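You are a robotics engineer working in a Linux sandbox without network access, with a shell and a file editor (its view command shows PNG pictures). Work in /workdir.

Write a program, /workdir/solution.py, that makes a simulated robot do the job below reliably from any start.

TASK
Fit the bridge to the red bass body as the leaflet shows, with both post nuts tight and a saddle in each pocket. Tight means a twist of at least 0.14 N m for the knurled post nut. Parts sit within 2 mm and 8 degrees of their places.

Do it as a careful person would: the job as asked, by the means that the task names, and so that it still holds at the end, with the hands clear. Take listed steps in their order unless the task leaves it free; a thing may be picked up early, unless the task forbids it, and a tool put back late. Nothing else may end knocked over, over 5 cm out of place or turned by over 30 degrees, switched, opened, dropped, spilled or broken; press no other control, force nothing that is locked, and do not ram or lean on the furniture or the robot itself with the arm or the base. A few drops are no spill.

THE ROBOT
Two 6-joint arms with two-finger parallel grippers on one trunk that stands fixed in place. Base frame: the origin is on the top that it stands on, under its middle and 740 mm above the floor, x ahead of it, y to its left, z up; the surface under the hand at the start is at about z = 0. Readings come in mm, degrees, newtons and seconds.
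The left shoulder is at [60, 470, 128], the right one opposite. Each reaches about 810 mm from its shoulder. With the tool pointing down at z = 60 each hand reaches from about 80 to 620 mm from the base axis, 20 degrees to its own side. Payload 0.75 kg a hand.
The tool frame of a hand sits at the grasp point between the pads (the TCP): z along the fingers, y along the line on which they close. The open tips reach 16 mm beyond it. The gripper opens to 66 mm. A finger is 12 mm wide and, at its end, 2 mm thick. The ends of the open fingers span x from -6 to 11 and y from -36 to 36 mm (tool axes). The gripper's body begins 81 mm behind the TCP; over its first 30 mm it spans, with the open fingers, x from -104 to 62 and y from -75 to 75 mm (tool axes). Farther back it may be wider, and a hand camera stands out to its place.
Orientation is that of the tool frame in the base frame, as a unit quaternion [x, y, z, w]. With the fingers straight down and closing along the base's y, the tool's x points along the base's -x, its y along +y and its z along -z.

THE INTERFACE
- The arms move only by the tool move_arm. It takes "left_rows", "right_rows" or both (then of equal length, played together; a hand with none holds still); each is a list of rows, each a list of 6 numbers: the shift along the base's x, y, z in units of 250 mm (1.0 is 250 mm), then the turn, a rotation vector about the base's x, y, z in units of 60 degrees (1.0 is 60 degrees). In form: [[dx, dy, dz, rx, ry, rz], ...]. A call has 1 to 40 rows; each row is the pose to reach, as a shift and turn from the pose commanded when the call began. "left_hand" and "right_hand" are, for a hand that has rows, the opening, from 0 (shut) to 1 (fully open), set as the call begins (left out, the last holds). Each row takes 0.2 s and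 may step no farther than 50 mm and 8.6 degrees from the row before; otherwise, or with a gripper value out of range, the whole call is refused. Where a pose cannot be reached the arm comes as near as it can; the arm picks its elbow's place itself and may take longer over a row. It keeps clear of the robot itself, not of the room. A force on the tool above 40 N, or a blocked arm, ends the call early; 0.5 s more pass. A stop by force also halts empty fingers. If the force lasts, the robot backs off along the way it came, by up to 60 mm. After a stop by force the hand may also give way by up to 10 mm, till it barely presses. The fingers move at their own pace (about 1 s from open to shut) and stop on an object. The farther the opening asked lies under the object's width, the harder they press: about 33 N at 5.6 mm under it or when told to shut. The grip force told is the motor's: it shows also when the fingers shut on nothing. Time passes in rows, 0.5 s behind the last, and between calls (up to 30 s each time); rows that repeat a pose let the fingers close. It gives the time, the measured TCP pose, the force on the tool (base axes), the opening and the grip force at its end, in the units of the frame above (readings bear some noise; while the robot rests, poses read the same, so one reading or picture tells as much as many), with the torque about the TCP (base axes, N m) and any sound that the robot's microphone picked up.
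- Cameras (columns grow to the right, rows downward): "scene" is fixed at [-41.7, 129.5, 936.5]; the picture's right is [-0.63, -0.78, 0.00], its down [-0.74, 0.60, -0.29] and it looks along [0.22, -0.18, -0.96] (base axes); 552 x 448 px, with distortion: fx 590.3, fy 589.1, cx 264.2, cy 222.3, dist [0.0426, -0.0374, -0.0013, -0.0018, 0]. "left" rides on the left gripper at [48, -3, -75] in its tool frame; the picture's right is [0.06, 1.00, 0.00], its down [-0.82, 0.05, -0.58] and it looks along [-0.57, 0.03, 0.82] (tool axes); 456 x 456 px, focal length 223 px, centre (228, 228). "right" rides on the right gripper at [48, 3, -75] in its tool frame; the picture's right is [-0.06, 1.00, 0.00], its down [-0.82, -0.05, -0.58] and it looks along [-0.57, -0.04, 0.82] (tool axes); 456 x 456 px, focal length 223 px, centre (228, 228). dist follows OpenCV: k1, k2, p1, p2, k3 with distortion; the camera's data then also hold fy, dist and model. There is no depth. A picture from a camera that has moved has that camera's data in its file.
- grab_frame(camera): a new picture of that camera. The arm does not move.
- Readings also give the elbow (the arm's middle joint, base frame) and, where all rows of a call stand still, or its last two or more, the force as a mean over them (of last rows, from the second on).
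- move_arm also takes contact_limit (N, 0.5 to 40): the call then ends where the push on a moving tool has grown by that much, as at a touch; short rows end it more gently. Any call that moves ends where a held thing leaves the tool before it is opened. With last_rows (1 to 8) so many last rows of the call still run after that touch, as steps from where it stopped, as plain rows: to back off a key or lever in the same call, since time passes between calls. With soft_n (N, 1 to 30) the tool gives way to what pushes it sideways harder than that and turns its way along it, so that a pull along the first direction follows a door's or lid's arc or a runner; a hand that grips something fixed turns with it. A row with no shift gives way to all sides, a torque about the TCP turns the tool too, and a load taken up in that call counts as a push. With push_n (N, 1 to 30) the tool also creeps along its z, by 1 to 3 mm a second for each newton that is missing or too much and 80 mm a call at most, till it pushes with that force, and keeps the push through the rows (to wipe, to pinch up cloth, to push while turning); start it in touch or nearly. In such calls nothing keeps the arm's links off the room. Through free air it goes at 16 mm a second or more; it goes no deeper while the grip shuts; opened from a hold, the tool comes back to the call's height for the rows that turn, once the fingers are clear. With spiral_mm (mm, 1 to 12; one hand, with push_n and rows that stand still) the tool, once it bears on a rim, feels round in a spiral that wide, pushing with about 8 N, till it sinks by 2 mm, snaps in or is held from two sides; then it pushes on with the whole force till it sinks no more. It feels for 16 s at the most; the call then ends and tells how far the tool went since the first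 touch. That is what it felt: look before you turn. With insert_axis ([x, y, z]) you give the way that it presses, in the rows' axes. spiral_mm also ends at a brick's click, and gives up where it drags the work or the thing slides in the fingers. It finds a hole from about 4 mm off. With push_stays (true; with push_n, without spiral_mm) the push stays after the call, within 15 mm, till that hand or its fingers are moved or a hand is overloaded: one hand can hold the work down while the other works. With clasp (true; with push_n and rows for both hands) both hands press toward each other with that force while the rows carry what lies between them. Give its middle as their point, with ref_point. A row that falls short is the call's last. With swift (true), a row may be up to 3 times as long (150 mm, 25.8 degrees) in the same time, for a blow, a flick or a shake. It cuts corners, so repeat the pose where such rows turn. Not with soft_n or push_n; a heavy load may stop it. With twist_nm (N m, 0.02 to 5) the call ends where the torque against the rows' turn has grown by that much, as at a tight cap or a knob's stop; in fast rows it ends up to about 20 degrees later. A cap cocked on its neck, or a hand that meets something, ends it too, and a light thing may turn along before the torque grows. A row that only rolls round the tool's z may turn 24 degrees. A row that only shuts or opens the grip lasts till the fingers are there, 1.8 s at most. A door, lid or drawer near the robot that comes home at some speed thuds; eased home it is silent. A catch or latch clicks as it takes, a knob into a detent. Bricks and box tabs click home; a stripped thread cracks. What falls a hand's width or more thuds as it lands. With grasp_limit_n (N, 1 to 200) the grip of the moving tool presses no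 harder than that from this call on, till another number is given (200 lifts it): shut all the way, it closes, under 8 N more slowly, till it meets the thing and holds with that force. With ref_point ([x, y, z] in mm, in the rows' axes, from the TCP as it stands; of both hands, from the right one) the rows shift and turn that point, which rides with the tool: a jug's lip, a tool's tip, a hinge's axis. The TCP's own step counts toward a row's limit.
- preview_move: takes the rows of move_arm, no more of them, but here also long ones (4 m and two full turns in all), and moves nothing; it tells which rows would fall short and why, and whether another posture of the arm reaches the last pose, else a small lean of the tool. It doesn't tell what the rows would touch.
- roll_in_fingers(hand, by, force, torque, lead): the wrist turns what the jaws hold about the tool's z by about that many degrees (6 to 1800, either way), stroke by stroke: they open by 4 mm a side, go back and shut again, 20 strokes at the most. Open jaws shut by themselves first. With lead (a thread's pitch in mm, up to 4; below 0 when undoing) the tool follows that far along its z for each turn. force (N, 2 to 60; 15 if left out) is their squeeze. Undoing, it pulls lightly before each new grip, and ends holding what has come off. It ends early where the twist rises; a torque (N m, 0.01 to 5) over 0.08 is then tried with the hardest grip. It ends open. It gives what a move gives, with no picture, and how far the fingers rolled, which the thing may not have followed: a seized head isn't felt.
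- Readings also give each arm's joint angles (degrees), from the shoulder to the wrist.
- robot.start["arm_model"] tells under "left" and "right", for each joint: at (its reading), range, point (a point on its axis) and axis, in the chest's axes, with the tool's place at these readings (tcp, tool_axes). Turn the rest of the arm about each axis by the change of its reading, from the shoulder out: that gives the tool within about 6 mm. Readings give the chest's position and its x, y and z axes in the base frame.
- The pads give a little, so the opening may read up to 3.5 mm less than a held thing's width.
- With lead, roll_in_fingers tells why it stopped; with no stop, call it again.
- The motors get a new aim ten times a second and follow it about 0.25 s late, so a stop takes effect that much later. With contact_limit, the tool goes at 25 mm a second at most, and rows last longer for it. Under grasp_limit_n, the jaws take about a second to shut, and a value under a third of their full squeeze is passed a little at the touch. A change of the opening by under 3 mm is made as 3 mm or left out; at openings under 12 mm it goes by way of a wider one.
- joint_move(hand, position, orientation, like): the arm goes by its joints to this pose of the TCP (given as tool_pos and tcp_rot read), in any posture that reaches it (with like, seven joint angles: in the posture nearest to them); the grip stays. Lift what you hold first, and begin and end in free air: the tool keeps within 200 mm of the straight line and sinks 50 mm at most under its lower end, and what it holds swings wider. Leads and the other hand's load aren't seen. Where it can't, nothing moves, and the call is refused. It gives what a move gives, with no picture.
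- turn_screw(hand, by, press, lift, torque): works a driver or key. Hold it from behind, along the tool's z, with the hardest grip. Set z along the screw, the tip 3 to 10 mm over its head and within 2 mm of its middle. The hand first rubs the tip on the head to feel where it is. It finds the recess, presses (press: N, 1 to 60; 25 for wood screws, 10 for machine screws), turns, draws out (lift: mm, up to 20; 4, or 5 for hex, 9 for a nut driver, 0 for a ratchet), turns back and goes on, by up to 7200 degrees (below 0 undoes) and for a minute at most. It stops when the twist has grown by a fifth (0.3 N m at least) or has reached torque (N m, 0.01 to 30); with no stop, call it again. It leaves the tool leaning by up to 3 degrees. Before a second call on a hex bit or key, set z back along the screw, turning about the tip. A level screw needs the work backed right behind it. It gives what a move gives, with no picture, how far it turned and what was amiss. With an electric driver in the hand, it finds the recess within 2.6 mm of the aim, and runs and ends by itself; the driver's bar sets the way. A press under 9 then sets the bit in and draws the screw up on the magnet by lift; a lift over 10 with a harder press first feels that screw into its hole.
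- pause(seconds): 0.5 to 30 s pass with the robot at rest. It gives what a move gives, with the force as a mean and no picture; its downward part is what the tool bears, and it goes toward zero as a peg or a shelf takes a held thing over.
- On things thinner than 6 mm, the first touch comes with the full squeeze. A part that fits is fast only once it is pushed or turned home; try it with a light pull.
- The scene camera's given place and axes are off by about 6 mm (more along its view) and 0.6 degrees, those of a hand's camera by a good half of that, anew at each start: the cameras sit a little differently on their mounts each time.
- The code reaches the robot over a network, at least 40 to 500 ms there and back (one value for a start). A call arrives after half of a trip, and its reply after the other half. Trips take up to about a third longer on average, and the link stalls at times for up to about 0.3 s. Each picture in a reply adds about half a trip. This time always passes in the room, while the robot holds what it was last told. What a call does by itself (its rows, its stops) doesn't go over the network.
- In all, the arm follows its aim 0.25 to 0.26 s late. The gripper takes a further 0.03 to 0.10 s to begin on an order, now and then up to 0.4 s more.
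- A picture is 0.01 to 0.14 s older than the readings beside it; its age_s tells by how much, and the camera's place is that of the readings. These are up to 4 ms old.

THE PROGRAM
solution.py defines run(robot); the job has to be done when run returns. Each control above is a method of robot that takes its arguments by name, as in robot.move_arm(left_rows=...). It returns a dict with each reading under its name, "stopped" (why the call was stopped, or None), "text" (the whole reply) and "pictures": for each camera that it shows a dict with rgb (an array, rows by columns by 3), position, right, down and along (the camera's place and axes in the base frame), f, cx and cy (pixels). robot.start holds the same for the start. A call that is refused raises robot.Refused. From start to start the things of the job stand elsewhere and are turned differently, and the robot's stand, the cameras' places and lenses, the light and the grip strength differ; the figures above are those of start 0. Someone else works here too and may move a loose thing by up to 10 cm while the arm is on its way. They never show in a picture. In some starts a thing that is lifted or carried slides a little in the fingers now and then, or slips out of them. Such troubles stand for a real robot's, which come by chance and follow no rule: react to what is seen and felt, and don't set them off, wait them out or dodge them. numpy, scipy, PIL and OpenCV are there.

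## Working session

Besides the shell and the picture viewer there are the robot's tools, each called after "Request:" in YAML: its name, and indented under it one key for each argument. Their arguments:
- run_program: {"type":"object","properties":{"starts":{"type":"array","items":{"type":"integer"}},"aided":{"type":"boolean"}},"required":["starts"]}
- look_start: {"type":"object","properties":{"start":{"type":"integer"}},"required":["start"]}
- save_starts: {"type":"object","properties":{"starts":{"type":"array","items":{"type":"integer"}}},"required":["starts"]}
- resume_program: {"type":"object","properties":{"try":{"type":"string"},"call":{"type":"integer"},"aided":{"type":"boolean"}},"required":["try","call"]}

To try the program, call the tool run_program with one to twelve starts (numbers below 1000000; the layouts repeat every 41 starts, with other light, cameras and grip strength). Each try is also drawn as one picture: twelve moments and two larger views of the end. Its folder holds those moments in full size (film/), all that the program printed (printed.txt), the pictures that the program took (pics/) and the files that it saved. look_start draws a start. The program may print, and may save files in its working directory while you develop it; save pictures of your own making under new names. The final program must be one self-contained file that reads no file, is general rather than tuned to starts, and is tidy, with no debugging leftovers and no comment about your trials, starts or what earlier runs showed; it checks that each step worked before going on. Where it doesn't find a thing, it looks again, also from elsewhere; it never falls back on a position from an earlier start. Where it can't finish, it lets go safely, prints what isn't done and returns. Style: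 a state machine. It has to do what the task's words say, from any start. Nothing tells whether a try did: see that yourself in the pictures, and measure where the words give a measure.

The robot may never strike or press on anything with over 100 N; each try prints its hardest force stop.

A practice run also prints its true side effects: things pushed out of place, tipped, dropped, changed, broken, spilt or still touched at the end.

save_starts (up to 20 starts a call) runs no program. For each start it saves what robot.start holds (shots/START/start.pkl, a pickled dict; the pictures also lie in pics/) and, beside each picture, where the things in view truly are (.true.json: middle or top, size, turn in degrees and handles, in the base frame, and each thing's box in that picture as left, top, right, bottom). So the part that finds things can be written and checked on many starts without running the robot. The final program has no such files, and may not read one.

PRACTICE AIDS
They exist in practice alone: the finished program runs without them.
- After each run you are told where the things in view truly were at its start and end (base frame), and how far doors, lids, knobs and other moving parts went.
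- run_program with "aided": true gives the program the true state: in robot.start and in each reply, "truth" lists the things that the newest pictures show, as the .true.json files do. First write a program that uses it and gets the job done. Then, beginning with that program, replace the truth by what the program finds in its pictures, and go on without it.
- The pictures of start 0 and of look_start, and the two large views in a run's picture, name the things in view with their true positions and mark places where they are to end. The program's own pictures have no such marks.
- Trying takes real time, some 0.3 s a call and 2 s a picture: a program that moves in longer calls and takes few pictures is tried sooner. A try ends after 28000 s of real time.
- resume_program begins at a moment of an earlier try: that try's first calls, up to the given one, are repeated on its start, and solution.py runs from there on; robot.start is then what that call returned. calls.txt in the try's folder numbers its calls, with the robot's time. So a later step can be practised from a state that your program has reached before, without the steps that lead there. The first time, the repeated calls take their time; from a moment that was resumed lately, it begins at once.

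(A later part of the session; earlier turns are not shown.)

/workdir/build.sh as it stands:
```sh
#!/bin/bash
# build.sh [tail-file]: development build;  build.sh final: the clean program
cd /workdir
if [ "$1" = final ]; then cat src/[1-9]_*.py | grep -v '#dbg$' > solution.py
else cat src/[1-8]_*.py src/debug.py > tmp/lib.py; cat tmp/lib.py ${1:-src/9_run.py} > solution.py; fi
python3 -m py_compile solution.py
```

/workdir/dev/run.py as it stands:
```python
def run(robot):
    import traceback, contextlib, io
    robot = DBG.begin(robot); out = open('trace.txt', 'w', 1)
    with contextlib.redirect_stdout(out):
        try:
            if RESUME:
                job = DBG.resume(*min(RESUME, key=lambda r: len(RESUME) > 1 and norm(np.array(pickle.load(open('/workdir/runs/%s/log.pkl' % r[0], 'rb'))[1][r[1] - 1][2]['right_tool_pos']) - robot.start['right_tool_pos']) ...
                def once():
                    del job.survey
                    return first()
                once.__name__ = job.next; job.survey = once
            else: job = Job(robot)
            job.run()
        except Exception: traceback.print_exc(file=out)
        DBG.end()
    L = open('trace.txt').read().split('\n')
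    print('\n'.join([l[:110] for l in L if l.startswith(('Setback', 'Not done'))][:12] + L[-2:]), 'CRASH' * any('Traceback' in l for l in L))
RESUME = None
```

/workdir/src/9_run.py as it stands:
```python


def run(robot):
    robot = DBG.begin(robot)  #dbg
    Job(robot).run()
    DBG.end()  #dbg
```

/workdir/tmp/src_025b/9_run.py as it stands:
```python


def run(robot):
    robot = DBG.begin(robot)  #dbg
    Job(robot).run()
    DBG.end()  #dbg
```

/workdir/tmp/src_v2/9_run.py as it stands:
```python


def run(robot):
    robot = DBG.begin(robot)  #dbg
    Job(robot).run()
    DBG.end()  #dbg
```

```bash
cd /workdir && for d in runs/058_*; do echo "== $d: $(cat $d/printed.txt | tr '\n' '|' | cut -c1-400)"; done; ls runs/058_start4099 runs/058_start4099/film
```

```text
== runs/058_start10007: 
== runs/058_start1003: Setback: the nut is not as it was|
== runs/058_start11213: 
== runs/058_start2017: Setback: the right arm: stopped in row 6 (right hand): the held thing left the tool; the commanded pose is now the measured one|Setback: the nut is not as it was|Setback: the nut is not as it was|
== runs/058_start3041: 
== runs/058_start40: 
== runs/058_start4099: 
== runs/058_start5123: Setback: the nut is not as it was|
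== runs/058_start6007: Setback: the right arm: stopped in row 5 (right hand): the held thing left the tool; the commanded pose is now the measured one|
== runs/058_start7219: 
== runs/058_start8101: 
== runs/058_start9311: Setback: the left arm: stopped in row 9 (left hand): the held thing left the tool; the commanded pose is now the measured one|
runs/058_start4099:
calls.txt
film
film.png
pics
printed.txt
solution.py

runs/058_start4099/film:
00_0s.png
01_62s.png
02_112s.png
03_198s.png
04_320s.png
05_454s.png
06_699s.png
07_910s.png
08_1120s.png
09_1383s.png
10_1616s.png
11_1965s.png
```

View /workdir/runs/058_start4099/film.png

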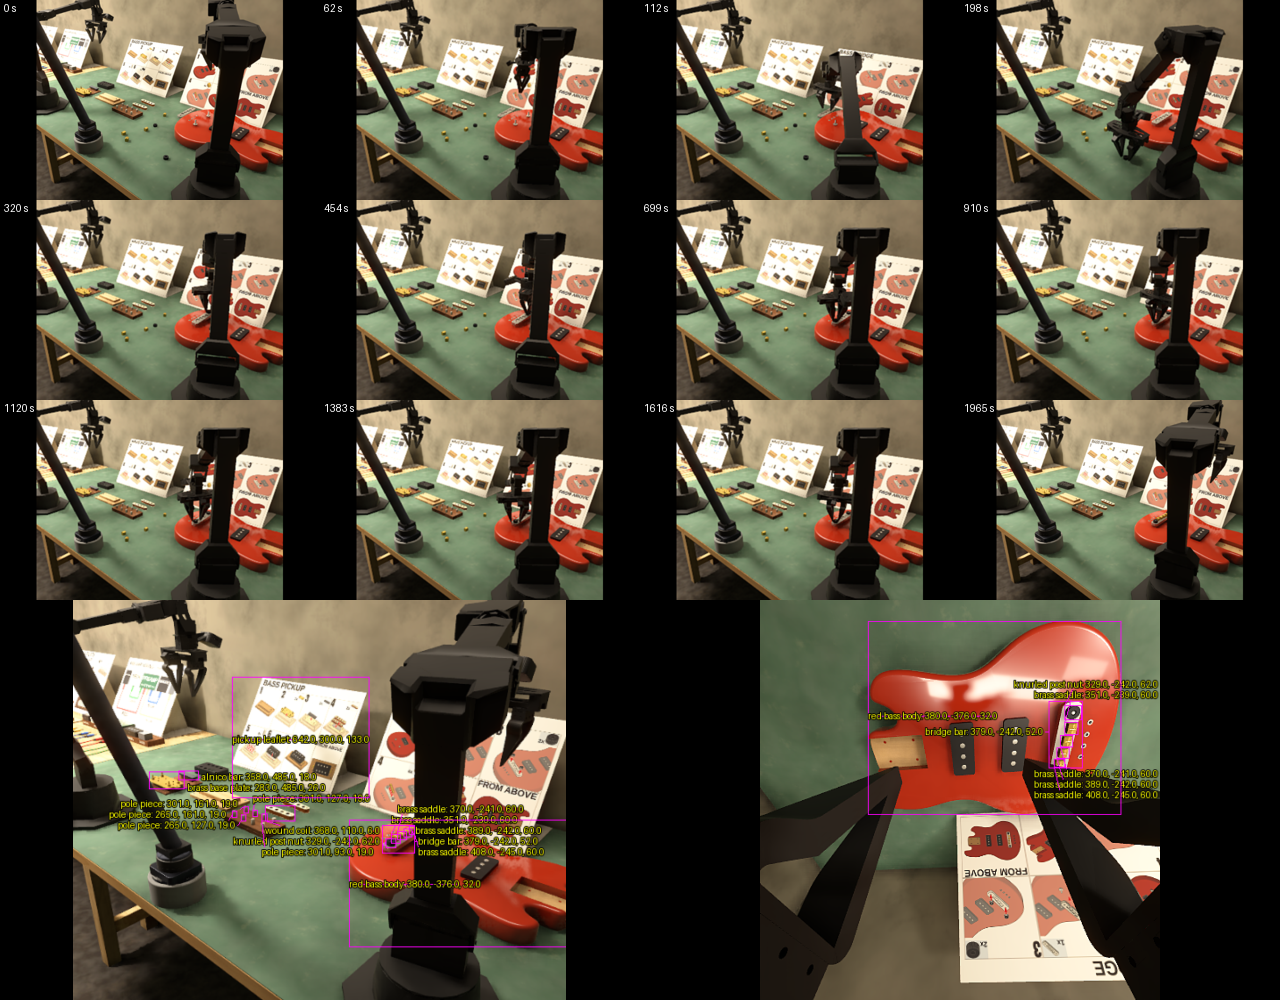

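```bash
cd /workdir && ls runs/058_start4099/pics | grep png | tail -8; tail -12 runs/058_start4099/calls.txt | cut -c1-200; cat dev/tw.sh; sed -n 1380,1868p solution.py
```

```text
917_right.png
920_right.png
922_right.png
925_right.png
927_right.png
930_right.png
932_right.png
934_right.png
861 1931.9 s move_arm
862 1932.0 s grab_frame
863 1940.4 s move_arm
864 1940.5 s grab_frame
865 1942.4 s move_arm
866 1946.0 s move_arm
867 1946.1 s grab_frame
868 1950.4 s move_arm
869 1950.5 s grab_frame
870 1959.5 s move_arm
871 1959.6 s grab_frame
872 1965.1 s move_arm
#!/bin/bash
# tw.sh RUN...: the twists of each nut's rounds
python3 - "$@" <<'Q'
import sys,re
for r in sys.argv[1:]:
    out=[]
    for l in open(r+'/trace.txt'):
        m=re.match(r'#\d+ tight -?[\d.]+ \[.*?\] \[(.*?)\]',l)
        if m:
            v=m.group(1).split()
            if len(v)==1: out.append(v)
            else: out[-1]=v
    print(r[5:],' | '.join(' '.join(x[1:] for x in v) for v in out))
Q
    def survey(self):
        """Looks the table over with both hands' cameras, calibrates the arms, and maps what stands about."""
        self.body, self.parts, views = None, [], {arm: [] for arm in self.arms}
        inward = 25 * (self.surveys % 3)
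        self.surveys += 1
        for arm in (self.right, self.left) if self.held is None else (self.arm,):
            side = np.sign(arm.shoulder[1])
            for x, y, lean in ((450, 190, 25), (430, 170, 0), (280, 170, 0), (120, 170, 0)):
                self.travel(arm, shift(x - inward, side * (y - inward), 235) @ turn(y=-lean) @ DOWN,
                            opening=FULL_OPENING if self.held is None else None)
                views[arm].append(arm.look())
            if self.held is None:
                self.find_fingers(views[arm])
            for view in views[arm]:
                self.sight_body(view)
        if self.body is None:
            self.seek_body(views)
        if self.held is None:
            helper, self.fitter = sorted(self.arms, key=lambda arm: arm.stretch(self.body.pose @ DOWN))
            middle, distances = placed(self.body.pose, [0, -40, 45]), range(260, 420, 20)
            for arm, headings in ((self.fitter, (0, 90, -90, 180)), (helper, (0, -35, 35))):
                views[arm] += [self.sight_body(view) for view in self.views_of(arm, middle, headings, distances[:6])]
                if arm is helper and self.parts:
                    nearest = sorted((part.middle for part in self.parts), key=lambda p: norm(p - helper.shoulder))
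                    views[arm] += self.views_of(arm, np.mean(nearest[:3], axis=0), (0, 90, -90), distances)
                for view in views[arm][::-1]:
                    self.sight_parts(view)
        for part in list(self.parts):
            self.enter(part, part.pose)
        self.terrain = Terrain()
        for arm in self.arms:
            if sum(sighting.arm is arm for sighting in self.calibration.sightings) > 3:
                for view in views[arm]:
                    self.notice(view)
        self.terrain.build(self.body.pose, self.slots)
        return self.choose if self.held is None else self.set_down

    def seek_body(self, views):
        """Looks for the body's marks from more sides, over the middle of what these pictures show red."""
        cells = Terrain.CELLS + [0, 0, BODY_TOP]
        red = np.any([view.lookup(view.colours().red, view.project(cells)) for arm in views for view in views[arm]], 0)
        if red.any():
            middle = np.median(cells[red], axis=0)
            arm = self.nearer_arm(middle)
            for view in self.views_of(arm, middle, (0, 90, -90, 45, -45, 180), range(300, 420, 20)):
                views[arm].append(self.sight_body(view))
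                if self.body:
                    return
        raise Setback('the body is not in sight')

    def nearer_arm(self, target):
        if self.held is not None:
            return self.arm
        return max(self.arms, key=lambda arm: min(0, 540 - norm(target - arm.shoulder)) + 40 * (arm is self.arm))

    def views_of(self, arm, target, headings, distances, ahead=22):
        """Pictures of a target from those of these sides that the arm can reach."""
        for heading in headings:
            T = self.viewpoint(arm, target, distances, heading, ahead)
            if T is not None:
                self.travel(arm, T, opening=FULL_OPENING if self.held is None else None)
                yield arm.look()

    def choose(self):
        """Picks the next empty place, in the leaflet's order, and a part for it: one on the body, or the handiest."""
        self.part, self.slot = None, next((slot for slot in self.slots if not slot.filled), None)
        self.terrain.build(self.body.pose, self.slots)
        if self.slot is None:
            return self.review
        if self.slot.started:
            return self.screw
        plans = {part: self.best_plan(part) for part in self.parts if part.kind == self.slot.kind}
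        costs = {part: (part.middle[2] < BODY_TOP, (plan.cost if plan else 30) + 8 * len(part.tried))
                 for part, plan in plans.items() if plan or part.doubtful}
        if not costs:
            return self.search
        self.part = min(costs, key=costs.get)
        cramped = self.part.kind != 'bar' and plans[self.part] and plans[self.part].gap < -2
        return self.examine if self.part.doubtful or cramped else self.approach

    def turned_up(self, kind, known):
        return any(part.kind == kind and part not in known for part in self.parts)

    def one_short(self, kind):
        """Whether the list has fewer parts of a kind than there are empty places."""
        return sum(part.kind == kind for part in self.parts) < sum(s.kind == kind and not s.filled for s in self.slots)

    def retrace(self):
        """Looks round the place where the part in work was lost, till it turns up."""
        kind, place, known = self.part.kind, self.part.middle, list(self.parts)
        place[2] = self.terrain.around(place, 20)[:, 2].clip(0, POST_TOP).mean()

        for heading, distance in ((0, 270), (0, 180), (90, 180), (-90, 180), (180, 180), (30, 200), (-30, 200)):
            if self.turned_up(kind, known):
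                break
            for view in self.views_of(self.nearer_arm(place), place, [heading], range(distance, 420, 20), ahead=12):
                self.notice(view)
                if distance < 250 and not self.turned_up(kind, known):
                    self.rummage(view, kind, place)
        for part in self.parts:
            part.doubtful |= part not in known and self.part.doubtful
        return self.choose

    def search(self):
        """Looks all over the table and the body for a part of the kind wanted."""
        self.searches += 1
        kind, site, known, self.mirages = self.slot.kind, self.body.pose[:3, 3], list(self.parts), []
        targets = [np.array([x, y, 0.]) for x in (60, 220, 380, 540) for y in (-320, -160, 0, 160, 320)]
        targets.sort(key=lambda target: norm(target - site - [100, 170, 0]))
        for target in targets + [placed(self.body.pose, [0, y, BODY_TOP]) for y in (0, 0, -120)]:
            self.heading = wrapped(self.heading + 70, 170)
            distances = range(200 if target[2] else 260, 520, 40)
            for view in islice(self.views_of(self.nearer_arm(target), target, (self.heading, 0), distances, 14), 1):
                self.notice(view)
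                if target[2] or self.searches > 1:
                    self.rummage(view, kind, target)
            if self.turned_up(kind, known):
                self.searches -= 1
                break
        return self.choose

    def examine(self):
        """Looks from several sides at a part that may have toppled, to tell how it lies."""
        part, arm = self.part, self.nearer_arm(self.part.middle)
        headings = np.array([0, 110, -110, 55, -55]) + 25 * len(part.tried)
        views = list(islice(self.views_of(arm, part.middle, headings, range(150, 330, 15)), 3))
        if self.slots[0].filled and norm((self.body.pose[:3, 3] - part.middle)[:2]) < 75:
            for view in views:
                self.site(view)
            self.terrain.build(self.body.pose, self.slots)
        for slot in self.slots:
            near = norm(middle_of(part.kind, self.body.pose @ slot.pose) - part.middle) < 12
            if near and slot.kind == part.kind != 'nut' and not slot.filled:
                if sum(self.sits(view, slot) for view in views) > len(views) / 2:
                    self.parts, slot.filled = self.others(part), True
                    return self.choose
        score, X = self.judge(views) if views else (0, None)
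        if score < 0.45:
            self.parts = self.others(part)
            self.mirages.append(part.middle)
            return self.retrace if self.one_short(part.kind) else self.choose
        self.enter(part, X)
        for slot in self.slots:
            off = between(part.pose, self.body.pose @ slot.pose)
            on_post = norm(off[:2]) < 4 and off[2] > -5 and tilt_of(part.pose) < 12
            if on_post and slot.kind == part.kind == 'nut' and not slot.filled:
                self.parts, slot.started = self.others(part), True
                return self.choose
        plan = self.best_plan(part)
        awkward = plan is None or plan.gap < 1.5 or score < 0.65 or len(part.tried) % 3 == 2
        part.doubtful = awkward and part.kind != 'bar'
        return self.pluck if part.doubtful else self.approach

    # ---- fetching a part

    def approach(self):
        """Hovers over the part until a close look has settled how to take it."""
        for attempt in range(6):
            plan = self.best_plan(self.part)
            if plan is None:
                raise Setback(f'the {self.part.kind} is out of reach')
            self.plan, hover = plan, backed(self.part.pose @ plan.grip, HOVER)
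            off = plan.arm.miss(hover)
            if attempt and norm(off[:2]) < 4 + 2 * attempt and abs(off[2]) < 14 and norm(off[3:]) < 10:
                return self.grasp
            self.travel(plan.arm, hover, opening=GRIPS[self.part.kind].opening)
            self.resight(plan.arm.look(), afresh=True)
        raise Setback(f'the {self.part.kind} does not stay put')

    def grasp(self):
        """Steers the fingers down round the part, shuts them and lifts it."""
        arm, grip, kind = self.arm, self.plan.grip, self.part.kind
        arm.glide(backed(self.part.pose @ grip, 14), rows=20, trust=0.5)
        X = self.resight(arm.look())
        for _ in range(3):
            arm.land(backed(X @ grip, 14), [4, 3, 6, 2, 2, 3], 4)
            arm.land(X @ grip, [0.9, 1.4, 1.2, 1, 1, 1.5])
            X = self.resight(arm.look())
            if (np.abs(arm.miss(X @ grip)) < [1.8, 3, 2.3, 3, 3, 4]).all():
                break
        else:
            raise Setback(f'the fingers do not get round the {kind}')
        middle = inverse(arm.tool) @ X @ MIDDLE[kind]
        squaring = np.degrees(np.cross(middle[:3, :3] @ self.plan.across, [0, 1, 0]))
        arm.set_fingers(0)
        if not -2.5 < arm.opening - GRIPS[kind].width < 1.8:
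            raise Setback(f'the fingers did not shut on the {kind}')
        self.lift(moved(middle, np.r_[0, -middle[1, 3], 0, squaring]) @ inverse(MIDDLE[kind]))
        if not self.plan.direct:
            return self.set_down
        return {'bar': self.fit_bar, 'nut': self.start_nut, 'saddle': self.fit_saddle}[kind]

    def pluck(self):
        """Takes a part out of a tight or unclear place, to set it on the open table."""
        T, self.plan = self.roomiest_plan()
        arm = self.plan.arm
        self.travel(arm, arm.in_reach(backed(T, 30)), opening=WIDE)
        arm.land(arm.in_reach(backed(T, 18)), [2, 3, 6, 2, 2, 3], 4)
        arm.land(T, [0.9, 1.4, 1.2, 1, 1, 1.5])
        if (np.abs(arm.miss(T)[:3]) > 4).any():
            raise Setback(f'the fingers do not get round the {self.part.kind}')
        arm.set_fingers(0)
        self.lift(inverse(self.plan.grip))
        return self.set_down

    def lift(self, held):
        """Lifts the part that the fingers have shut on, and checks that it has come along."""
        self.held, self.parts = held, self.others(self.part)
        self.arm.glide(self.arm.in_reach(backed(self.arm.tool, HOVER)), rows=8, trust=0.3)
        self.sight_held(self.arm.look())

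    def set_down(self):
        """Sets the held part down where the fitting hand can take it."""
        arm, X = self.arm, self.free_spot()
        self.travel(arm, shift(z=25) @ X @ inverse(self.held))
        clear = self.sight_held(arm.look())
        arm.glide(shift(z=4) @ X @ inverse(self.held), rows=20, trust=0.5)
        for depth in (0.5, 1.5, 3):
            arm.glide(shift(z=-depth) @ X @ inverse(self.held), trust=0)
            if (arm.tool @ self.held - X)[2, 3] < 1.2:
                break
        left, leans = arm.tool @ self.held, tilt_of(X) > 3
        self.part = Thing(self.part.kind, left if leans else flattened(left), self.part.doubtful or leans or not clear)
        self.parts.append(self.part)
        self.open_fingers()
        self.withdraw()
        return self.choose

    def open_fingers(self):
        self.arm.set_fingers(GRIPS[self.slot.kind].opening)
        self.held = None

    def withdraw(self):
        self.arm.glide(self.arm.in_reach(backed(self.arm.true_pose(self.arm.aim), HOVER)), rows=8, trust=0.3)

    # ---- fitting a part

    def seat_for(self, site, angle):
        """The tool's pose that puts the held part in its place; for a nut, with the wrist rolled to this angle."""
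        place, arm = site @ self.slot.pose, self.fitter
        if self.slot.kind == 'nut':
            T = arm.in_reach(place @ DOWN @ shift(z=-TIP))
            q = arm.solve(T)
            return place @ DOWN @ turn(z=0 if q is None else angle - arm.clockwise * q[5]) @ shift(*-self.held[:3, 3])
        seats = [place @ turn(z=spin) @ inverse(self.held) for spin in (0, 180)]
        return max(seats, key=lambda T: -T[:3, 0] @ site[:3, 0])

    def sight_seat(self):
        """Takes a picture of the held part and of the site.  Returns the tool's pose that seats the part."""
        view, kind = self.fitter.look(), self.slot.kind
        if not self.sight_held(view):
            raise Setback(f'the {kind} does not show clearly in the fingers')
        if tilt_of(self.held) < 170 or kind == 'nut' and (abs(self.held[0, 3]) > 2.5 or self.held[2, 3] > TIP + 6.5):
            raise Setback(f'the {kind} has slid in the fingers')
        X = view.tool @ self.held
        view.cover(placed(X, CORNERS[kind]))
        site = self.site(view)
        return self.seat_for(site, self.fitter.rolled)

    def over(self, seat, height):
        return self.fitter.in_reach(shift(z=height) @ seat)

    def height_over(self, seat):
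        return (self.fitter.tool - seat)[2, 3]

    def line_up(self):
        """Brings the held part just above its place.  Returns the tool's pose that seats it."""
        arm, kind = self.fitter, self.slot.kind
        self.travel(arm, self.over(self.seat_for(self.body.pose, -STROKE), ENTRY[kind] + 18))
        seat = self.sight_seat()
        arm.glide(self.over(seat, ENTRY[kind] + 9 + arm.scatter(seat)), trust=0.7)
        return self.poise(seat, 5)

    def poise(self, seat, tries=3):
        """Brings the held part just clear of the posts or the pocket's rim, and aims anew."""
        scatter = self.fitter.scatter(seat)
        above = self.over(seat, ENTRY[self.slot.kind] + 3.5 + scatter)
        self.fitter.land(above, [0.8, 0.8, 1.5 + scatter, 0.4, 0.4, 0.6], tries)
        return self.sight_seat()

    def press(self, seat, height, enough):
        """Lowers the held part to this height over its seat, and steers against any drift till it is below `enough`."""
        arm, aim = self.fitter, np.array([0., 0., height])
        for _ in range(5):
            arm.settle(arm.line(arm.in_reach(shift(*aim) @ seat), 0.8), trust=0)
            off = ((arm.tool - seat) @ self.held)[:3, 3]
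            if off[2] < enough or arm.blocked:
                return
            aim -= [*0.7 * off[:2], 1.5 * (norm(off[:2]) < 1 or off[2] > ENTRY[self.slot.kind] + 1)]

    def off_seat(self, seat):
        """How far the held part is from its place, after a look whether it has slid in the fingers."""
        place = seat @ self.held
        self.sight_held(self.fitter.look())
        return (self.fitter.tool @ self.held - place)[:3, 3]

    def fit_bar(self):
        """Slips the bar over both posts and lowers it onto their wheels."""
        seat = self.line_up()
        for _ in range(6):
            self.press(seat, ENTRY['bar'] - 5, ENTRY['bar'] - 2.5)
            seat = self.sight_seat()
            if self.height_over(seat) < ENTRY['bar'] - 1.5:
                self.press(seat, -1, 1.5)
                seat = self.sight_seat()
                if self.height_over(seat) < 2.5:
                    return self.inspect
            seat = self.poise(seat)
        raise Setback('the bar does not go over the posts')

    def fit_saddle(self):
        """Lowers the saddle into its pocket."""
        seat = self.line_up()
        for _ in range(6):
            self.press(seat, -0.5, 1.6)
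            height = self.off_seat(seat)[2]
            if height < 2.2:
                return self.inspect
            if height > ENTRY['saddle'] + 4:
                break
            seat = self.poise(seat)
        self.doubt(self.slot)
        raise Setback('the saddle does not go into its pocket')

    def inspect(self):
        """Lets the part go and checks that it sits in its place."""
        self.open_fingers()
        self.withdraw()
        self.slot.filled = self.sits(self.fitter.look(), self.slot)
        if not self.slot.filled:
            self.doubt(self.slot)
        return self.choose

    def doubt(self, slot, attitude=np.eye(4)):
        """Counts whatever is in a slot as a loose part, to be examined."""
        slot.reset()
        part = Thing(slot.kind, self.body.pose @ slot.pose @ attitude, doubtful=True)
        self.enter(part, part.pose)

    def start_nut(self):
        """Sets the nut on its post and gives it the first turn.  A nut that sinks past the thread is upside down."""
        arm, seat = self.fitter, self.line_up()
        for _ in range(6):
            self.press(seat, THREAD + 0.5, THREAD + 1.8)
            aim = arm.true_pose(arm.aim)
            arm.settle(arm.line(arm.in_reach(shift(z=self.height_over(aim) - 5.5) @ aim), 0.8), trust=0)
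            off = self.off_seat(seat)
            if off[2] < THREAD - 2 and self.height_on_post(arm.look()) < THREAD - 1.5:
                self.held = self.held @ FLIPPED
                raise Setback('the nut is upside down')
            if norm(off[:2]) < 2 and self.thread_takes():
                self.open_fingers()
                return self.screw
            seat = self.poise(seat)
        raise Setback('the thread does not take the nut')

    def height_on_post(self, view):
        """How far above its place the held nut is, by where the camera's line to it meets the post."""
        X = view.tool @ self.held
        view.cover(placed(X, CORNERS['nut']))
        off, ray = (X - self.site(view) @ self.slot.pose)[:3, 3], placed(X, [0, 0, 7]) - view.pose[:3, 3]
        return off[2] - ray[2] * (ray[:2] @ off[:2]) / (ray[:2] @ ray[:2])

    def thread_takes(self):
        """Gives the held nut one turn and pulls lightly.  Returns whether it hangs on."""
        arm, self.slot.started = self.fitter, True
        arm.roll(STROKE, 10)
        turned = arm.tool
        arm.glide(arm.in_reach(shift(z=6) @ turned), rows=16, trust=0)
        self.slot.started = self.height_over(turned) < 3
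        if not self.slot.started:
            arm.roll(-STROKE)
        return self.slot.started

    def get_round_nut(self, angle, along, height):
        """Rolls the wrist to this angle over the nut on its post, and steers the open fingers down round it."""
        arm = self.fitter

        def aim(site, rise=0.):
            T = site @ self.slot.pose @ shift(z=height + rise + TIP) @ DOWN
            return arm.in_reach(T @ turn(z=yaw_of(inverse(T) @ arm.tool)) @ shift(x=-along))

        if norm(arm.miss(aim(self.body.pose))[:3]) > 25:
            self.travel(arm, aim(self.body.pose, 25), opening=GRIPS['nut'].opening)
        else:
            for rise in (9, 15, 21):
                arm.follow(arm.line(aim(self.body.pose, rise)))
                if self.height_over(aim(self.body.pose)) > 2:
                    break
        if arm.roll(angle):
            raise Setback('the fingers catch on the bridge')
        T = aim(self.site(arm.look()))
        arm.land(T, [0.9, 1.3, 1.3, 1, 1, 3])
        if (np.abs(arm.miss(T)[:3]) > 3).any():
            raise Setback('the fingers do not get round the nut')

    def shut_on_nut(self):
        self.fitter.set_fingers(0)
        if self.fitter.opening < GRIPS['nut'].width - 4:
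            self.doubt(self.slot)
            raise Setback('the nut is off its post')

    def screw(self):
        """Runs the nut down, a stroke of the wrist at a time, till the twist rises."""
        self.slot.strokes += 1
        if self.slot.strokes > MOST_STROKES:
            self.doubt(self.slot, FLIPPED)
            raise Setback('the nut turns without going down')
        self.get_round_nut(-STROKE, 0.7, 3.2)
        self.shut_on_nut()
        stopped = self.fitter.roll(STROKE, 10, twist_nm=0.1)
        self.open_fingers()
        return self.tighten if stopped else self.screw

    def tighten(self):
        """Takes the nut low and with the pads' middle, and turns it on in small steps, measuring the twist.

        The fingers slip in the end; the nearer that is to the twist wanted, the more often they go at it again.
        """
        arm, slot, twists = self.fitter, self.slot, []
        self.get_round_nut(-110 + 47 * ((len(slot.twists) + 1) % 4), 2.2, 2.2)
        friction = np.mean([arm.nudge() for _ in range(7)])
        self.shut_on_nut()
        while len(twists) < 24 and sum(twist > TIGHT / 2 for twist in twists) < 14:
            twists.append(arm.nudge() - friction)
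        self.open_fingers()
        slot.twists.append(np.convolve(twists, np.ones(3) / 3, 'valid').max())
        shares = np.array(slot.twists) / TIGHT
        if shares[-1] < 0.6 and (shares > 0.6).sum() < 2:
            return self.screw
        if (shares > 1.4).sum() < 1 and (shares > 1.2).sum() < 2 and (shares > 1).sum() < 5 and len(shares) < 14:
            return self.tighten
        if shares.max() < 1:
            print(f'Not sure: the fingers slip on a nut at {max(slot.twists):.2f} N m.')
        slot.filled = True
        self.withdraw()
        return self.choose

    # ---- ending, and setbacks

    def review(self):
        """Looks at the finished bridge from several sides, till each nut and saddle has been seen in its place."""
        self.slot, unseen, middle = self.slots[-1], self.slots[1:], placed(self.body.pose, [0, 0, 60])
        for view in self.views_of(self.fitter, middle, (-50, 130, 40, -140, 0), range(170, 400, 20), 6):
            unseen = [slot for slot in unseen if not self.sits(view, slot)]
            if not unseen:
                return self.finish
        for slot in unseen:
            if slot.kind == 'nut':
                slot.filled = False
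            else:
                self.doubt(slot)
        return self.choose

    def recover(self):
        """Gets the hand clear after a setback, and finds out if it still holds its part."""
        arm, part, had_it = self.arm, self.part, self.held is not None
        if had_it:
            arm.set_fingers(0)
            if self.slot.started or arm.opening < GRIPS[part.kind].width - 4:
                part.pose, part.doubtful, self.held = arm.tool @ self.held, True, None
        elif part in self.parts:
            part.tried.append(arm.tool)
            part.doubtful = True
        if self.held is None and self.slot:
            arm.set_fingers(max(arm.opening, GRIPS[self.slot.kind].opening))
        if arm.tool[2, 3] < 110:
            arm.play(arm.line(arm.in_reach(backed(arm.tool, HOVER))))
        if self.body is None or not self.terrain.built:
            return self.survey
        if self.held is not None:
            return self.set_down
        lost = part and part not in self.parts and not self.slot.started
        return self.retrace if lost and (had_it or self.one_short(part.kind)) else self.choose

    def finish(self):
        """Sets down what is still held and takes both hands away."""
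        for _ in range(3):
            try:
                if self.held is not None:
                    self.set_down()
            except Setback:
                self.recover()
        for arm in (self.arm, *self.arms):
            self.park(arm)


def run(robot):
    Job(robot).run()
```

```bash
cd /workdir && cat > dev/ends.py <<'E'
import sys,glob,cv2,numpy as np
tiles=[]
for d in sys.argv[2:]:
    ps=sorted(glob.glob(d+'/pics/*.png'),key=lambda p:int(p.split('/')[-1].split('_')[0]))
    im=cv2.imread(ps[-1])[110:330,118:338]
    im=cv2.resize(im,None,fx=1.6,fy=1.6,interpolation=cv2.INTER_CUBIC)
    cv2.putText(im,d.split('start')[-1],(4,18),0,0.6,(0,255,255),2)
    tiles.append(im)
while len(tiles)%4: tiles.append(np.zeros_like(tiles[0]))
cv2.imwrite(sys.argv[1],np.vstack([np.hstack(tiles[i:i+4]) for i in range(0,len(tiles),4)]))
E
python3 dev/ends.py /tmp/ends058.png runs/058_*
```

```text
(no output)
```

View /tmp/ends058.png

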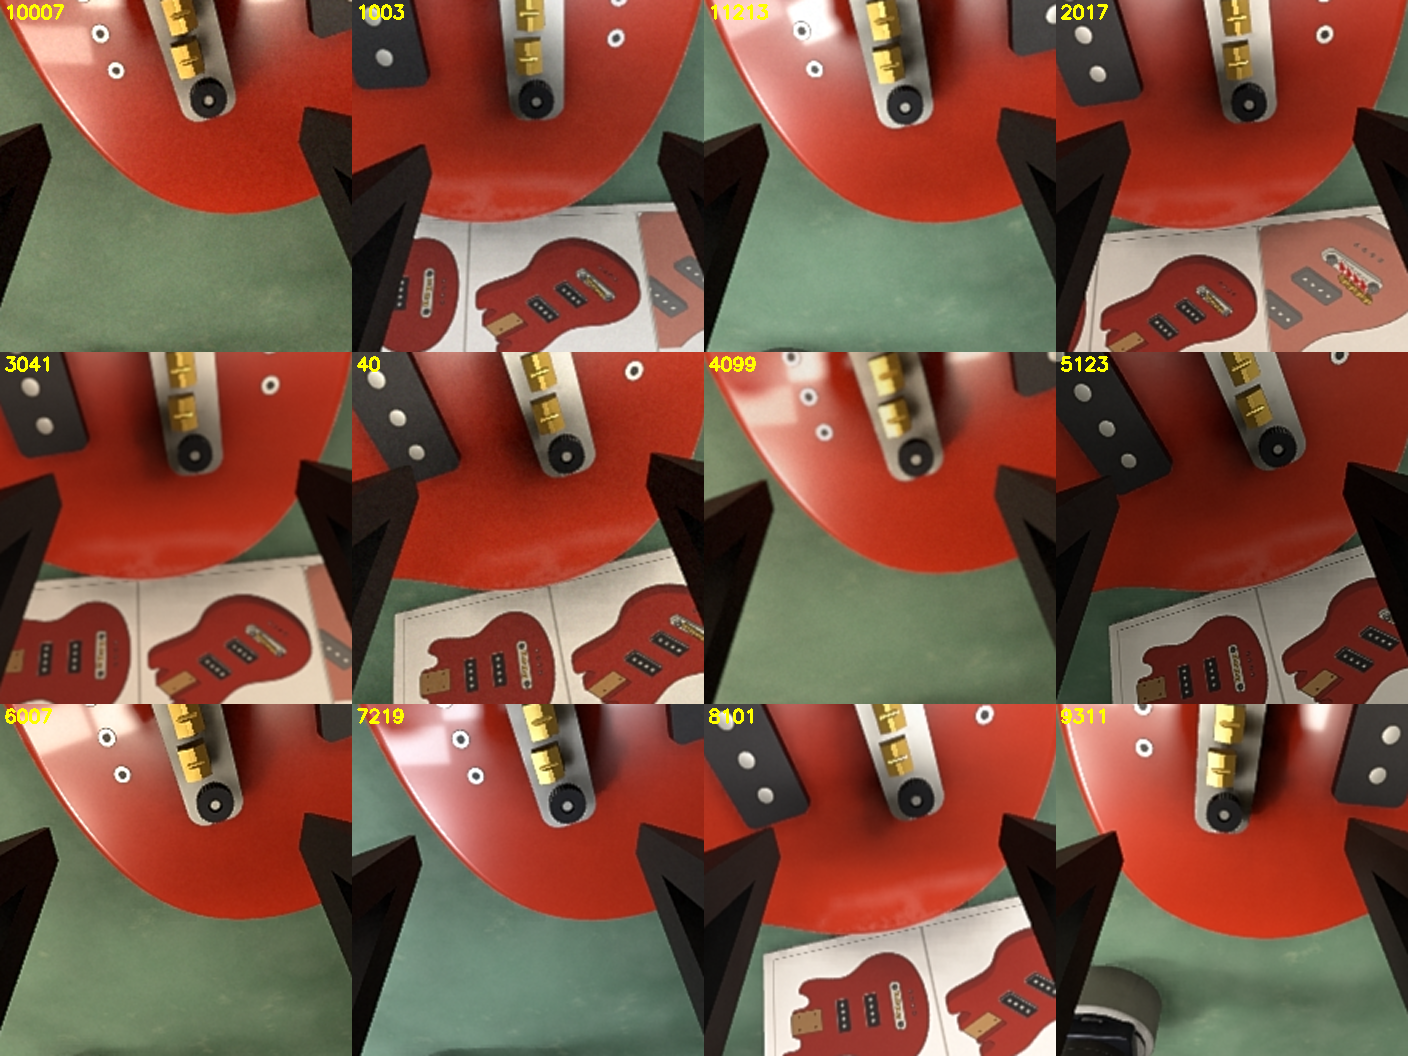

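```bash
cd /workdir && sed -i 's/\[110:330,118:338\]/[10:230,128:348]/' dev/ends.py && python3 dev/ends.py /tmp/ends058b.png runs/058_*
```

```text
(no output)
```

View /tmp/ends058b.png

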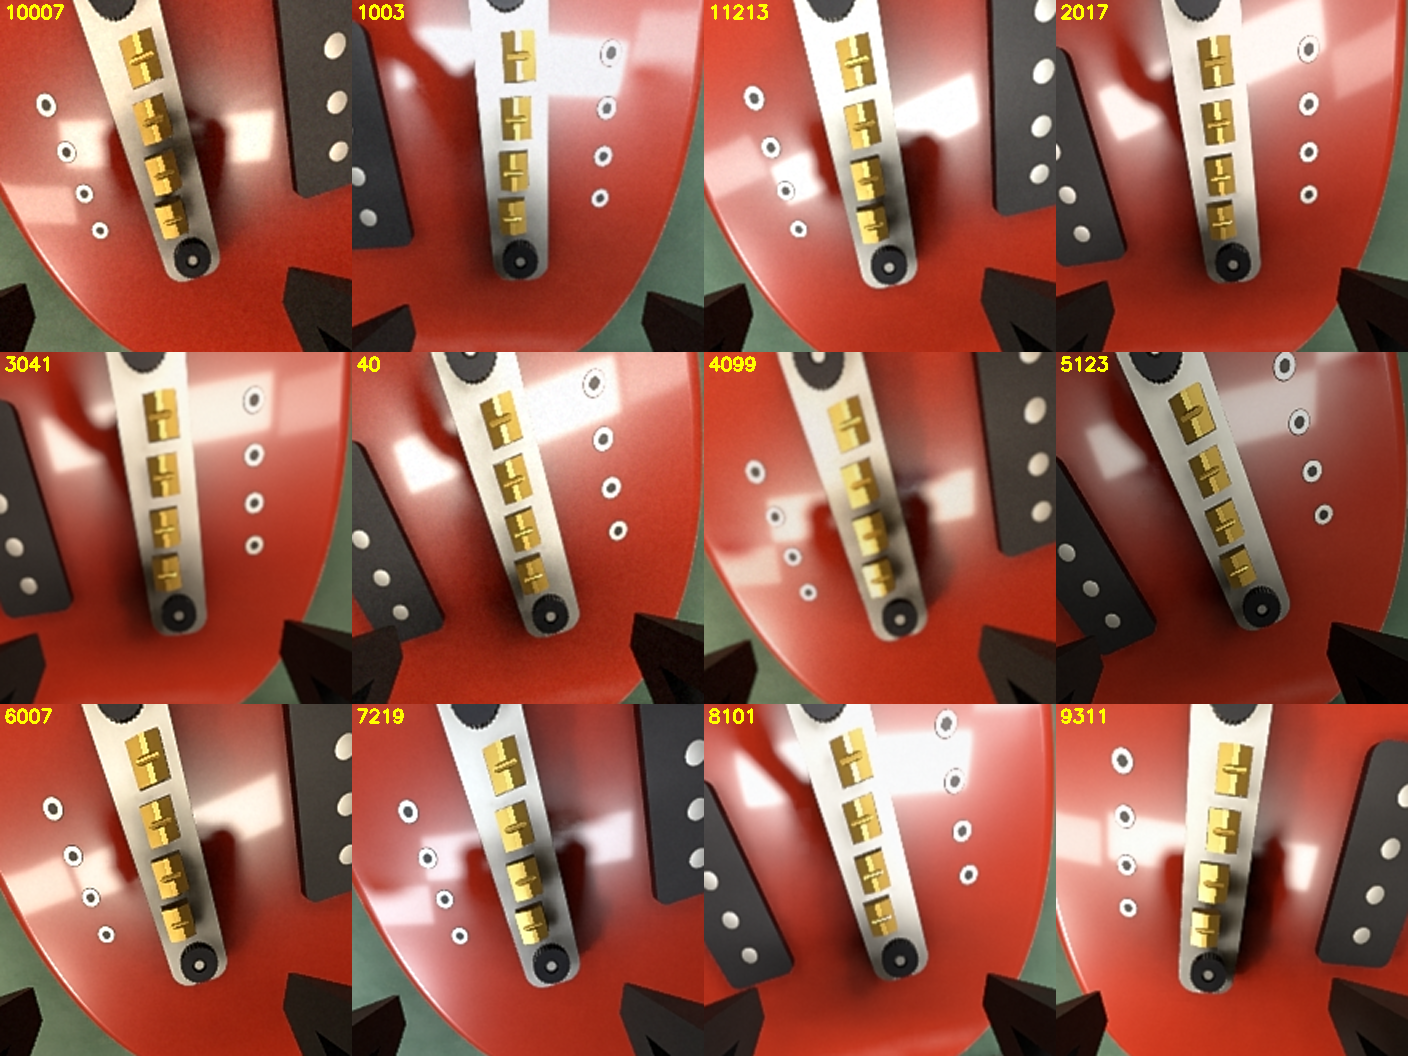

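```bash
cd /workdir && cp solution.py /workdir/final_058.py && md5sum solution.py && tail -5 dev/run.py && ./build.sh dev/run.py && md5sum solution.py
```

```text
9af3d73e7540d785f92727691f4e14d2  solution.py
        except Exception: traceback.print_exc(file=out)
        DBG.end()
    L = open('trace.txt').read().split('\n')
    print('\n'.join([l[:110] for l in L if l.startswith(('Setback', 'Not done'))][:12] + L[-2:]), 'CRASH' * any('Traceback' in l for l in L))
RESUME = None
9e4beb78a797c04f0079caebbc4c3ebf  solution.py
```

Request:
run_program:
  starts: [4099,10007,9311,1003]
  aided: true

```text
start 4099: the program ran to its end; ended at 1949 s after 859 calls; force stops 0; side effects: none; picture: runs/059_start4099/film.png
truly, at the start (base frame, mm): bridge bar middle [467.0, -108.0, 5.0], turned -89.0 degrees; brass saddle middle [139.0, -30.0, 8.0], turned -97.0 degrees; brass saddle middle [118.0, -74.0, 8.0], turned 124.0 degrees; brass saddle middle [377.0, -47.0, 8.0], turned 117.0 degrees; brass saddle middle [222.0, -75.0, 8.0], turned 88.0 degrees; knurled post nut middle [275.0, -78.0, 5.0], turned 87.0 degrees; knurled post nut middle [131.0, -256.0, 5.0], turned -67.0 degrees; alnico bar middle [358.0, 485.0, 18.0], turned -90.0 degrees; red bass body middle [383.0, -374.0, 32.0], turned -90.0 degrees; brass base plate middle [283.0, 485.0, 26.0], turned -90.0 degrees; pickup leaflet middle [642.0, 300.0, 133.0], turned -90.0 degrees; bridge leaflet middle [646.0, -216.0, 133.0], turned -90.0 degrees; pole piece middle [301.0, 161.0, 19.0], turned 90.0 degrees; pole piece middle [265.0, 161.0, 19.0], turned 90.0 degrees
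truly, at the end (base frame, mm): bridge bar middle [380.0, -240.0, 52.0], turned -90.0 degrees; brass saddle middle [352.0, -237.0, 60.0], turned -90.0 degrees; brass saddle middle [371.0, -239.0, 60.0], turned 91.0 degrees; brass saddle middle [390.0, -240.0, 60.0], turned 90.0 degrees; brass saddle middle [409.0, -243.0, 60.0], turned 90.0 degrees; knurled post nut middle [330.0, -240.0, 62.0], turned -89.0 degrees; red bass body middle [381.0, -374.0, 32.0], turned -89.0 degrees; alnico bar middle [358.0, 485.0, 18.0], turned -90.0 degrees; brass base plate middle [283.0, 485.0, 26.0], turned -90.0 degrees; pole piece middle [301.0, 161.0, 19.0], turned 90.0 degrees; pole piece middle [265.0, 161.0, 19.0], turned 90.0 degrees; pole piece middle [301.0, 127.0, 19.0], turned 90.0 degrees; pickup leaflet middle [642.0, 300.0, 133.0], turned -90.0 degrees; pole piece middle [265.0, 127.0, 19.0], turned 90.0 degrees; wound coil middle [368.0, 110.0, 6.0], turned -88.0 degrees; pole piece middle [301.0, 93.0, 19.0], turned 90.0 degrees
calls 859 real s 2645 cpu 28

start 10007: the program ran to its end; ended at 1767 s after 708 calls; force stops 0; side effects: none; picture: runs/059_start10007/film.png
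truly, at the start (base frame, mm): bridge bar middle [367.0, -84.0, 5.0], turned -112.0 degrees; brass saddle middle [217.0, 0.0, 8.0], turned 34.0 degrees; brass saddle middle [460.0, -111.0, 8.0], turned -110.0 degrees; brass saddle middle [472.0, -37.0, 8.0], turned 79.0 degrees; brass saddle middle [173.0, -174.0, 8.0], turned -31.0 degrees; knurled post nut middle [103.0, -78.0, 5.0], turned -93.0 degrees; knurled post nut middle [479.0, 7.0, 5.0], turned -99.0 degrees; alnico bar middle [358.0, 485.0, 18.0], turned -90.0 degrees; brass base plate middle [283.0, 485.0, 26.0], turned -90.0 degrees; pickup leaflet middle [642.0, 300.0, 133.0], turned -90.0 degrees; red bass body middle [383.0, -374.0, 32.0], turned -90.0 degrees; pole piece middle [301.0, 127.0, 19.0], turned 90.0 degrees; wound coil middle [368.0, 110.0, 6.0], turned -88.0 degrees; wound coil middle [428.0, 110.0, 6.0], turned -93.0 degrees; pole piece middle [265.0, 59.0, 19.0], turned 90.0 degrees; pole piece middle [301.0, 59.0, 19.0], turned 90.0 degrees
truly, at the end (base frame, mm): bridge bar middle [379.0, -240.0, 52.0], turned -89.0 degrees; brass saddle middle [389.0, -241.0, 60.0], turned 91.0 degrees; brass saddle middle [370.0, -239.0, 60.0], turned -89.0 degrees; brass saddle middle [351.0, -238.0, 60.0], turned -89.0 degrees; brass saddle middle [408.0, -242.0, 60.0], turned -89.0 degrees; knurled post nut middle [430.0, -239.0, 62.0], turned 125.0 degrees; knurled post nut middle [330.0, -241.0, 62.0], turned 88.0 degrees; red bass body middle [381.0, -374.0, 32.0], turned -89.0 degrees; brass base plate middle [283.0, 485.0, 26.0], turned -90.0 degrees; alnico bar middle [358.0, 485.0, 18.0], turned -90.0 degrees; pickup leaflet middle [642.0, 300.0, 133.0], turned -90.0 degrees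; wound coil middle [368.0, 110.0, 6.0], turned -88.0 degrees; wound coil middle [428.0, 110.0, 6.0], turned -93.0 degrees; bridge leaflet middle [645.0, -192.0, 133.0], turned -91.0 degrees
calls 708 real s 2127 cpu 33

start 9311: the program ran to its end; ended at 1697 s after 542 calls; force stops 0; side effects: none; picture: runs/059_start9311/film.png
truly, at the start (base frame, mm): bridge bar middle [360.0, 64.0, 5.0], turned -91.0 degrees; brass saddle middle [386.0, 16.0, 8.0], turned 92.0 degrees; brass saddle middle [303.0, 107.0, 8.0], turned 45.0 degrees; brass saddle middle [121.0, 156.0, 8.0], turned 85.0 degrees; brass saddle middle [373.0, 160.0, 8.0], turned -76.0 degrees; knurled post nut middle [252.0, 132.0, 5.0], turned -58.0 degrees; knurled post nut middle [359.0, 114.0, 5.0], turned 101.0 degrees; red bass body middle [283.0, -224.0, 32.0], turned -90.0 degrees; bridge leaflet middle [545.0, -59.0, 133.0], turned -90.0 degrees; wound coil middle [328.0, 260.0, 6.0], turned -93.0 degrees; wound coil middle [268.0, 260.0, 6.0], turned -88.0 degrees; pole piece middle [201.0, 243.0, 19.0], turned 90.0 degrees; pole piece middle [201.0, 209.0, 19.0], turned 90.0 degrees; pole piece middle [201.0, 277.0, 19.0], turned 90.0 degrees; pole piece middle [201.0, 311.0, 19.0], turned 90.0 degrees; pole piece middle [165.0, 243.0, 19.0], turned 90.0 degrees
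truly, at the end (base frame, mm): bridge bar middle [281.0, -90.0, 52.0], turned -90.0 degrees; brass saddle middle [252.0, -87.0, 60.0], turned 90.0 degrees; brass saddle middle [309.0, -93.0, 60.0], turned 90.0 degrees; brass saddle middle [290.0, -91.0, 60.0], turned 90.0 degrees; brass saddle middle [271.0, -89.0, 60.0], turned -90.0 degrees; knurled post nut middle [330.0, -90.0, 62.0], turned 170.0 degrees; knurled post nut middle [230.0, -91.0, 62.0], turned -45.0 degrees; pole piece middle [201.0, 311.0, 19.0], turned 90.0 degrees; pickup leaflet middle [542.0, 450.0, 133.0], turned -90.0 degrees; wound coil middle [328.0, 260.0, 6.0], turned -93.0 degrees; pole piece middle [201.0, 277.0, 19.0], turned 90.0 degrees; wound coil middle [268.0, 260.0, 6.0], turned -88.0 degrees; pole piece middle [165.0, 311.0, 19.0], turned 90.0 degrees; pole piece middle [201.0, 243.0, 19.0], turned 90.0 degrees; pole piece middle [165.0, 277.0, 19.0], turned 90.0 degrees; red bass body middle [281.0, -225.0, 32.0], turned -89.0 degrees
Setback: the nut is not as it was
calls 542 real s 1835 cpu 52

start 1003: the program ran to its end; ended at 1772 s after 556 calls; force stops 0; side effects: none; picture: runs/059_start1003/film.png
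truly, at the start (base frame, mm): bridge bar middle [421.0, 76.0, 5.0], turned 80.0 degrees; brass saddle middle [472.0, 132.0, 8.0], turned 14.0 degrees; brass saddle middle [246.0, 105.0, 8.0], turned 58.0 degrees; brass saddle middle [121.0, 125.0, 8.0], turned -20.0 degrees; brass saddle middle [100.0, 10.0, 8.0], turned -46.0 degrees; knurled post nut middle [192.0, -60.0, 5.0], turned 68.0 degrees; knurled post nut middle [321.0, 80.0, 5.0], turned 82.0 degrees; red bass body middle [383.0, -224.0, 32.0], turned -90.0 degrees; pole piece middle [301.0, 209.0, 19.0], turned 90.0 degrees; pole piece middle [265.0, 209.0, 19.0], turned 90.0 degrees; pole piece middle [301.0, 243.0, 19.0], turned 90.0 degrees; pole piece middle [265.0, 243.0, 19.0], turned 90.0 degrees; pole piece middle [301.0, 277.0, 19.0], turned 90.0 degrees; pole piece middle [265.0, 277.0, 19.0], turned 90.0 degrees; wound coil middle [368.0, 260.0, 6.0], turned -88.0 degrees; pole piece middle [301.0, 311.0, 19.0], turned 90.0 degrees
truly, at the end (base frame, mm): bridge bar middle [380.0, -91.0, 52.0], turned 90.0 degrees; brass saddle middle [371.0, -90.0, 60.0], turned -90.0 degrees; brass saddle middle [390.0, -91.0, 60.0], turned 90.0 degrees; brass saddle middle [409.0, -93.0, 60.0], turned -90.0 degrees; brass saddle middle [352.0, -88.0, 60.0], turned -90.0 degrees; knurled post nut middle [430.0, -90.0, 62.0], turned -44.0 degrees; knurled post nut middle [330.0, -91.0, 62.0], turned -81.0 degrees; pole piece middle [301.0, 311.0, 19.0], turned 90.0 degrees; pole piece middle [265.0, 311.0, 19.0], turned 90.0 degrees; pole piece middle [301.0, 277.0, 19.0], turned 90.0 degrees; pole piece middle [265.0, 277.0, 19.0], turned 90.0 degrees; pole piece middle [301.0, 243.0, 19.0],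 turned 90.0 degrees; pole piece middle [265.0, 243.0, 19.0], turned 90.0 degrees; wound coil middle [368.0, 260.0, 6.0], turned -88.0 degrees; pole piece middle [301.0, 209.0, 19.0], turned 90.0 degrees; pole piece middle [265.0, 209.0, 19.0], turned 90.0 degrees
calls 556 real s 1891 cpu 48
```

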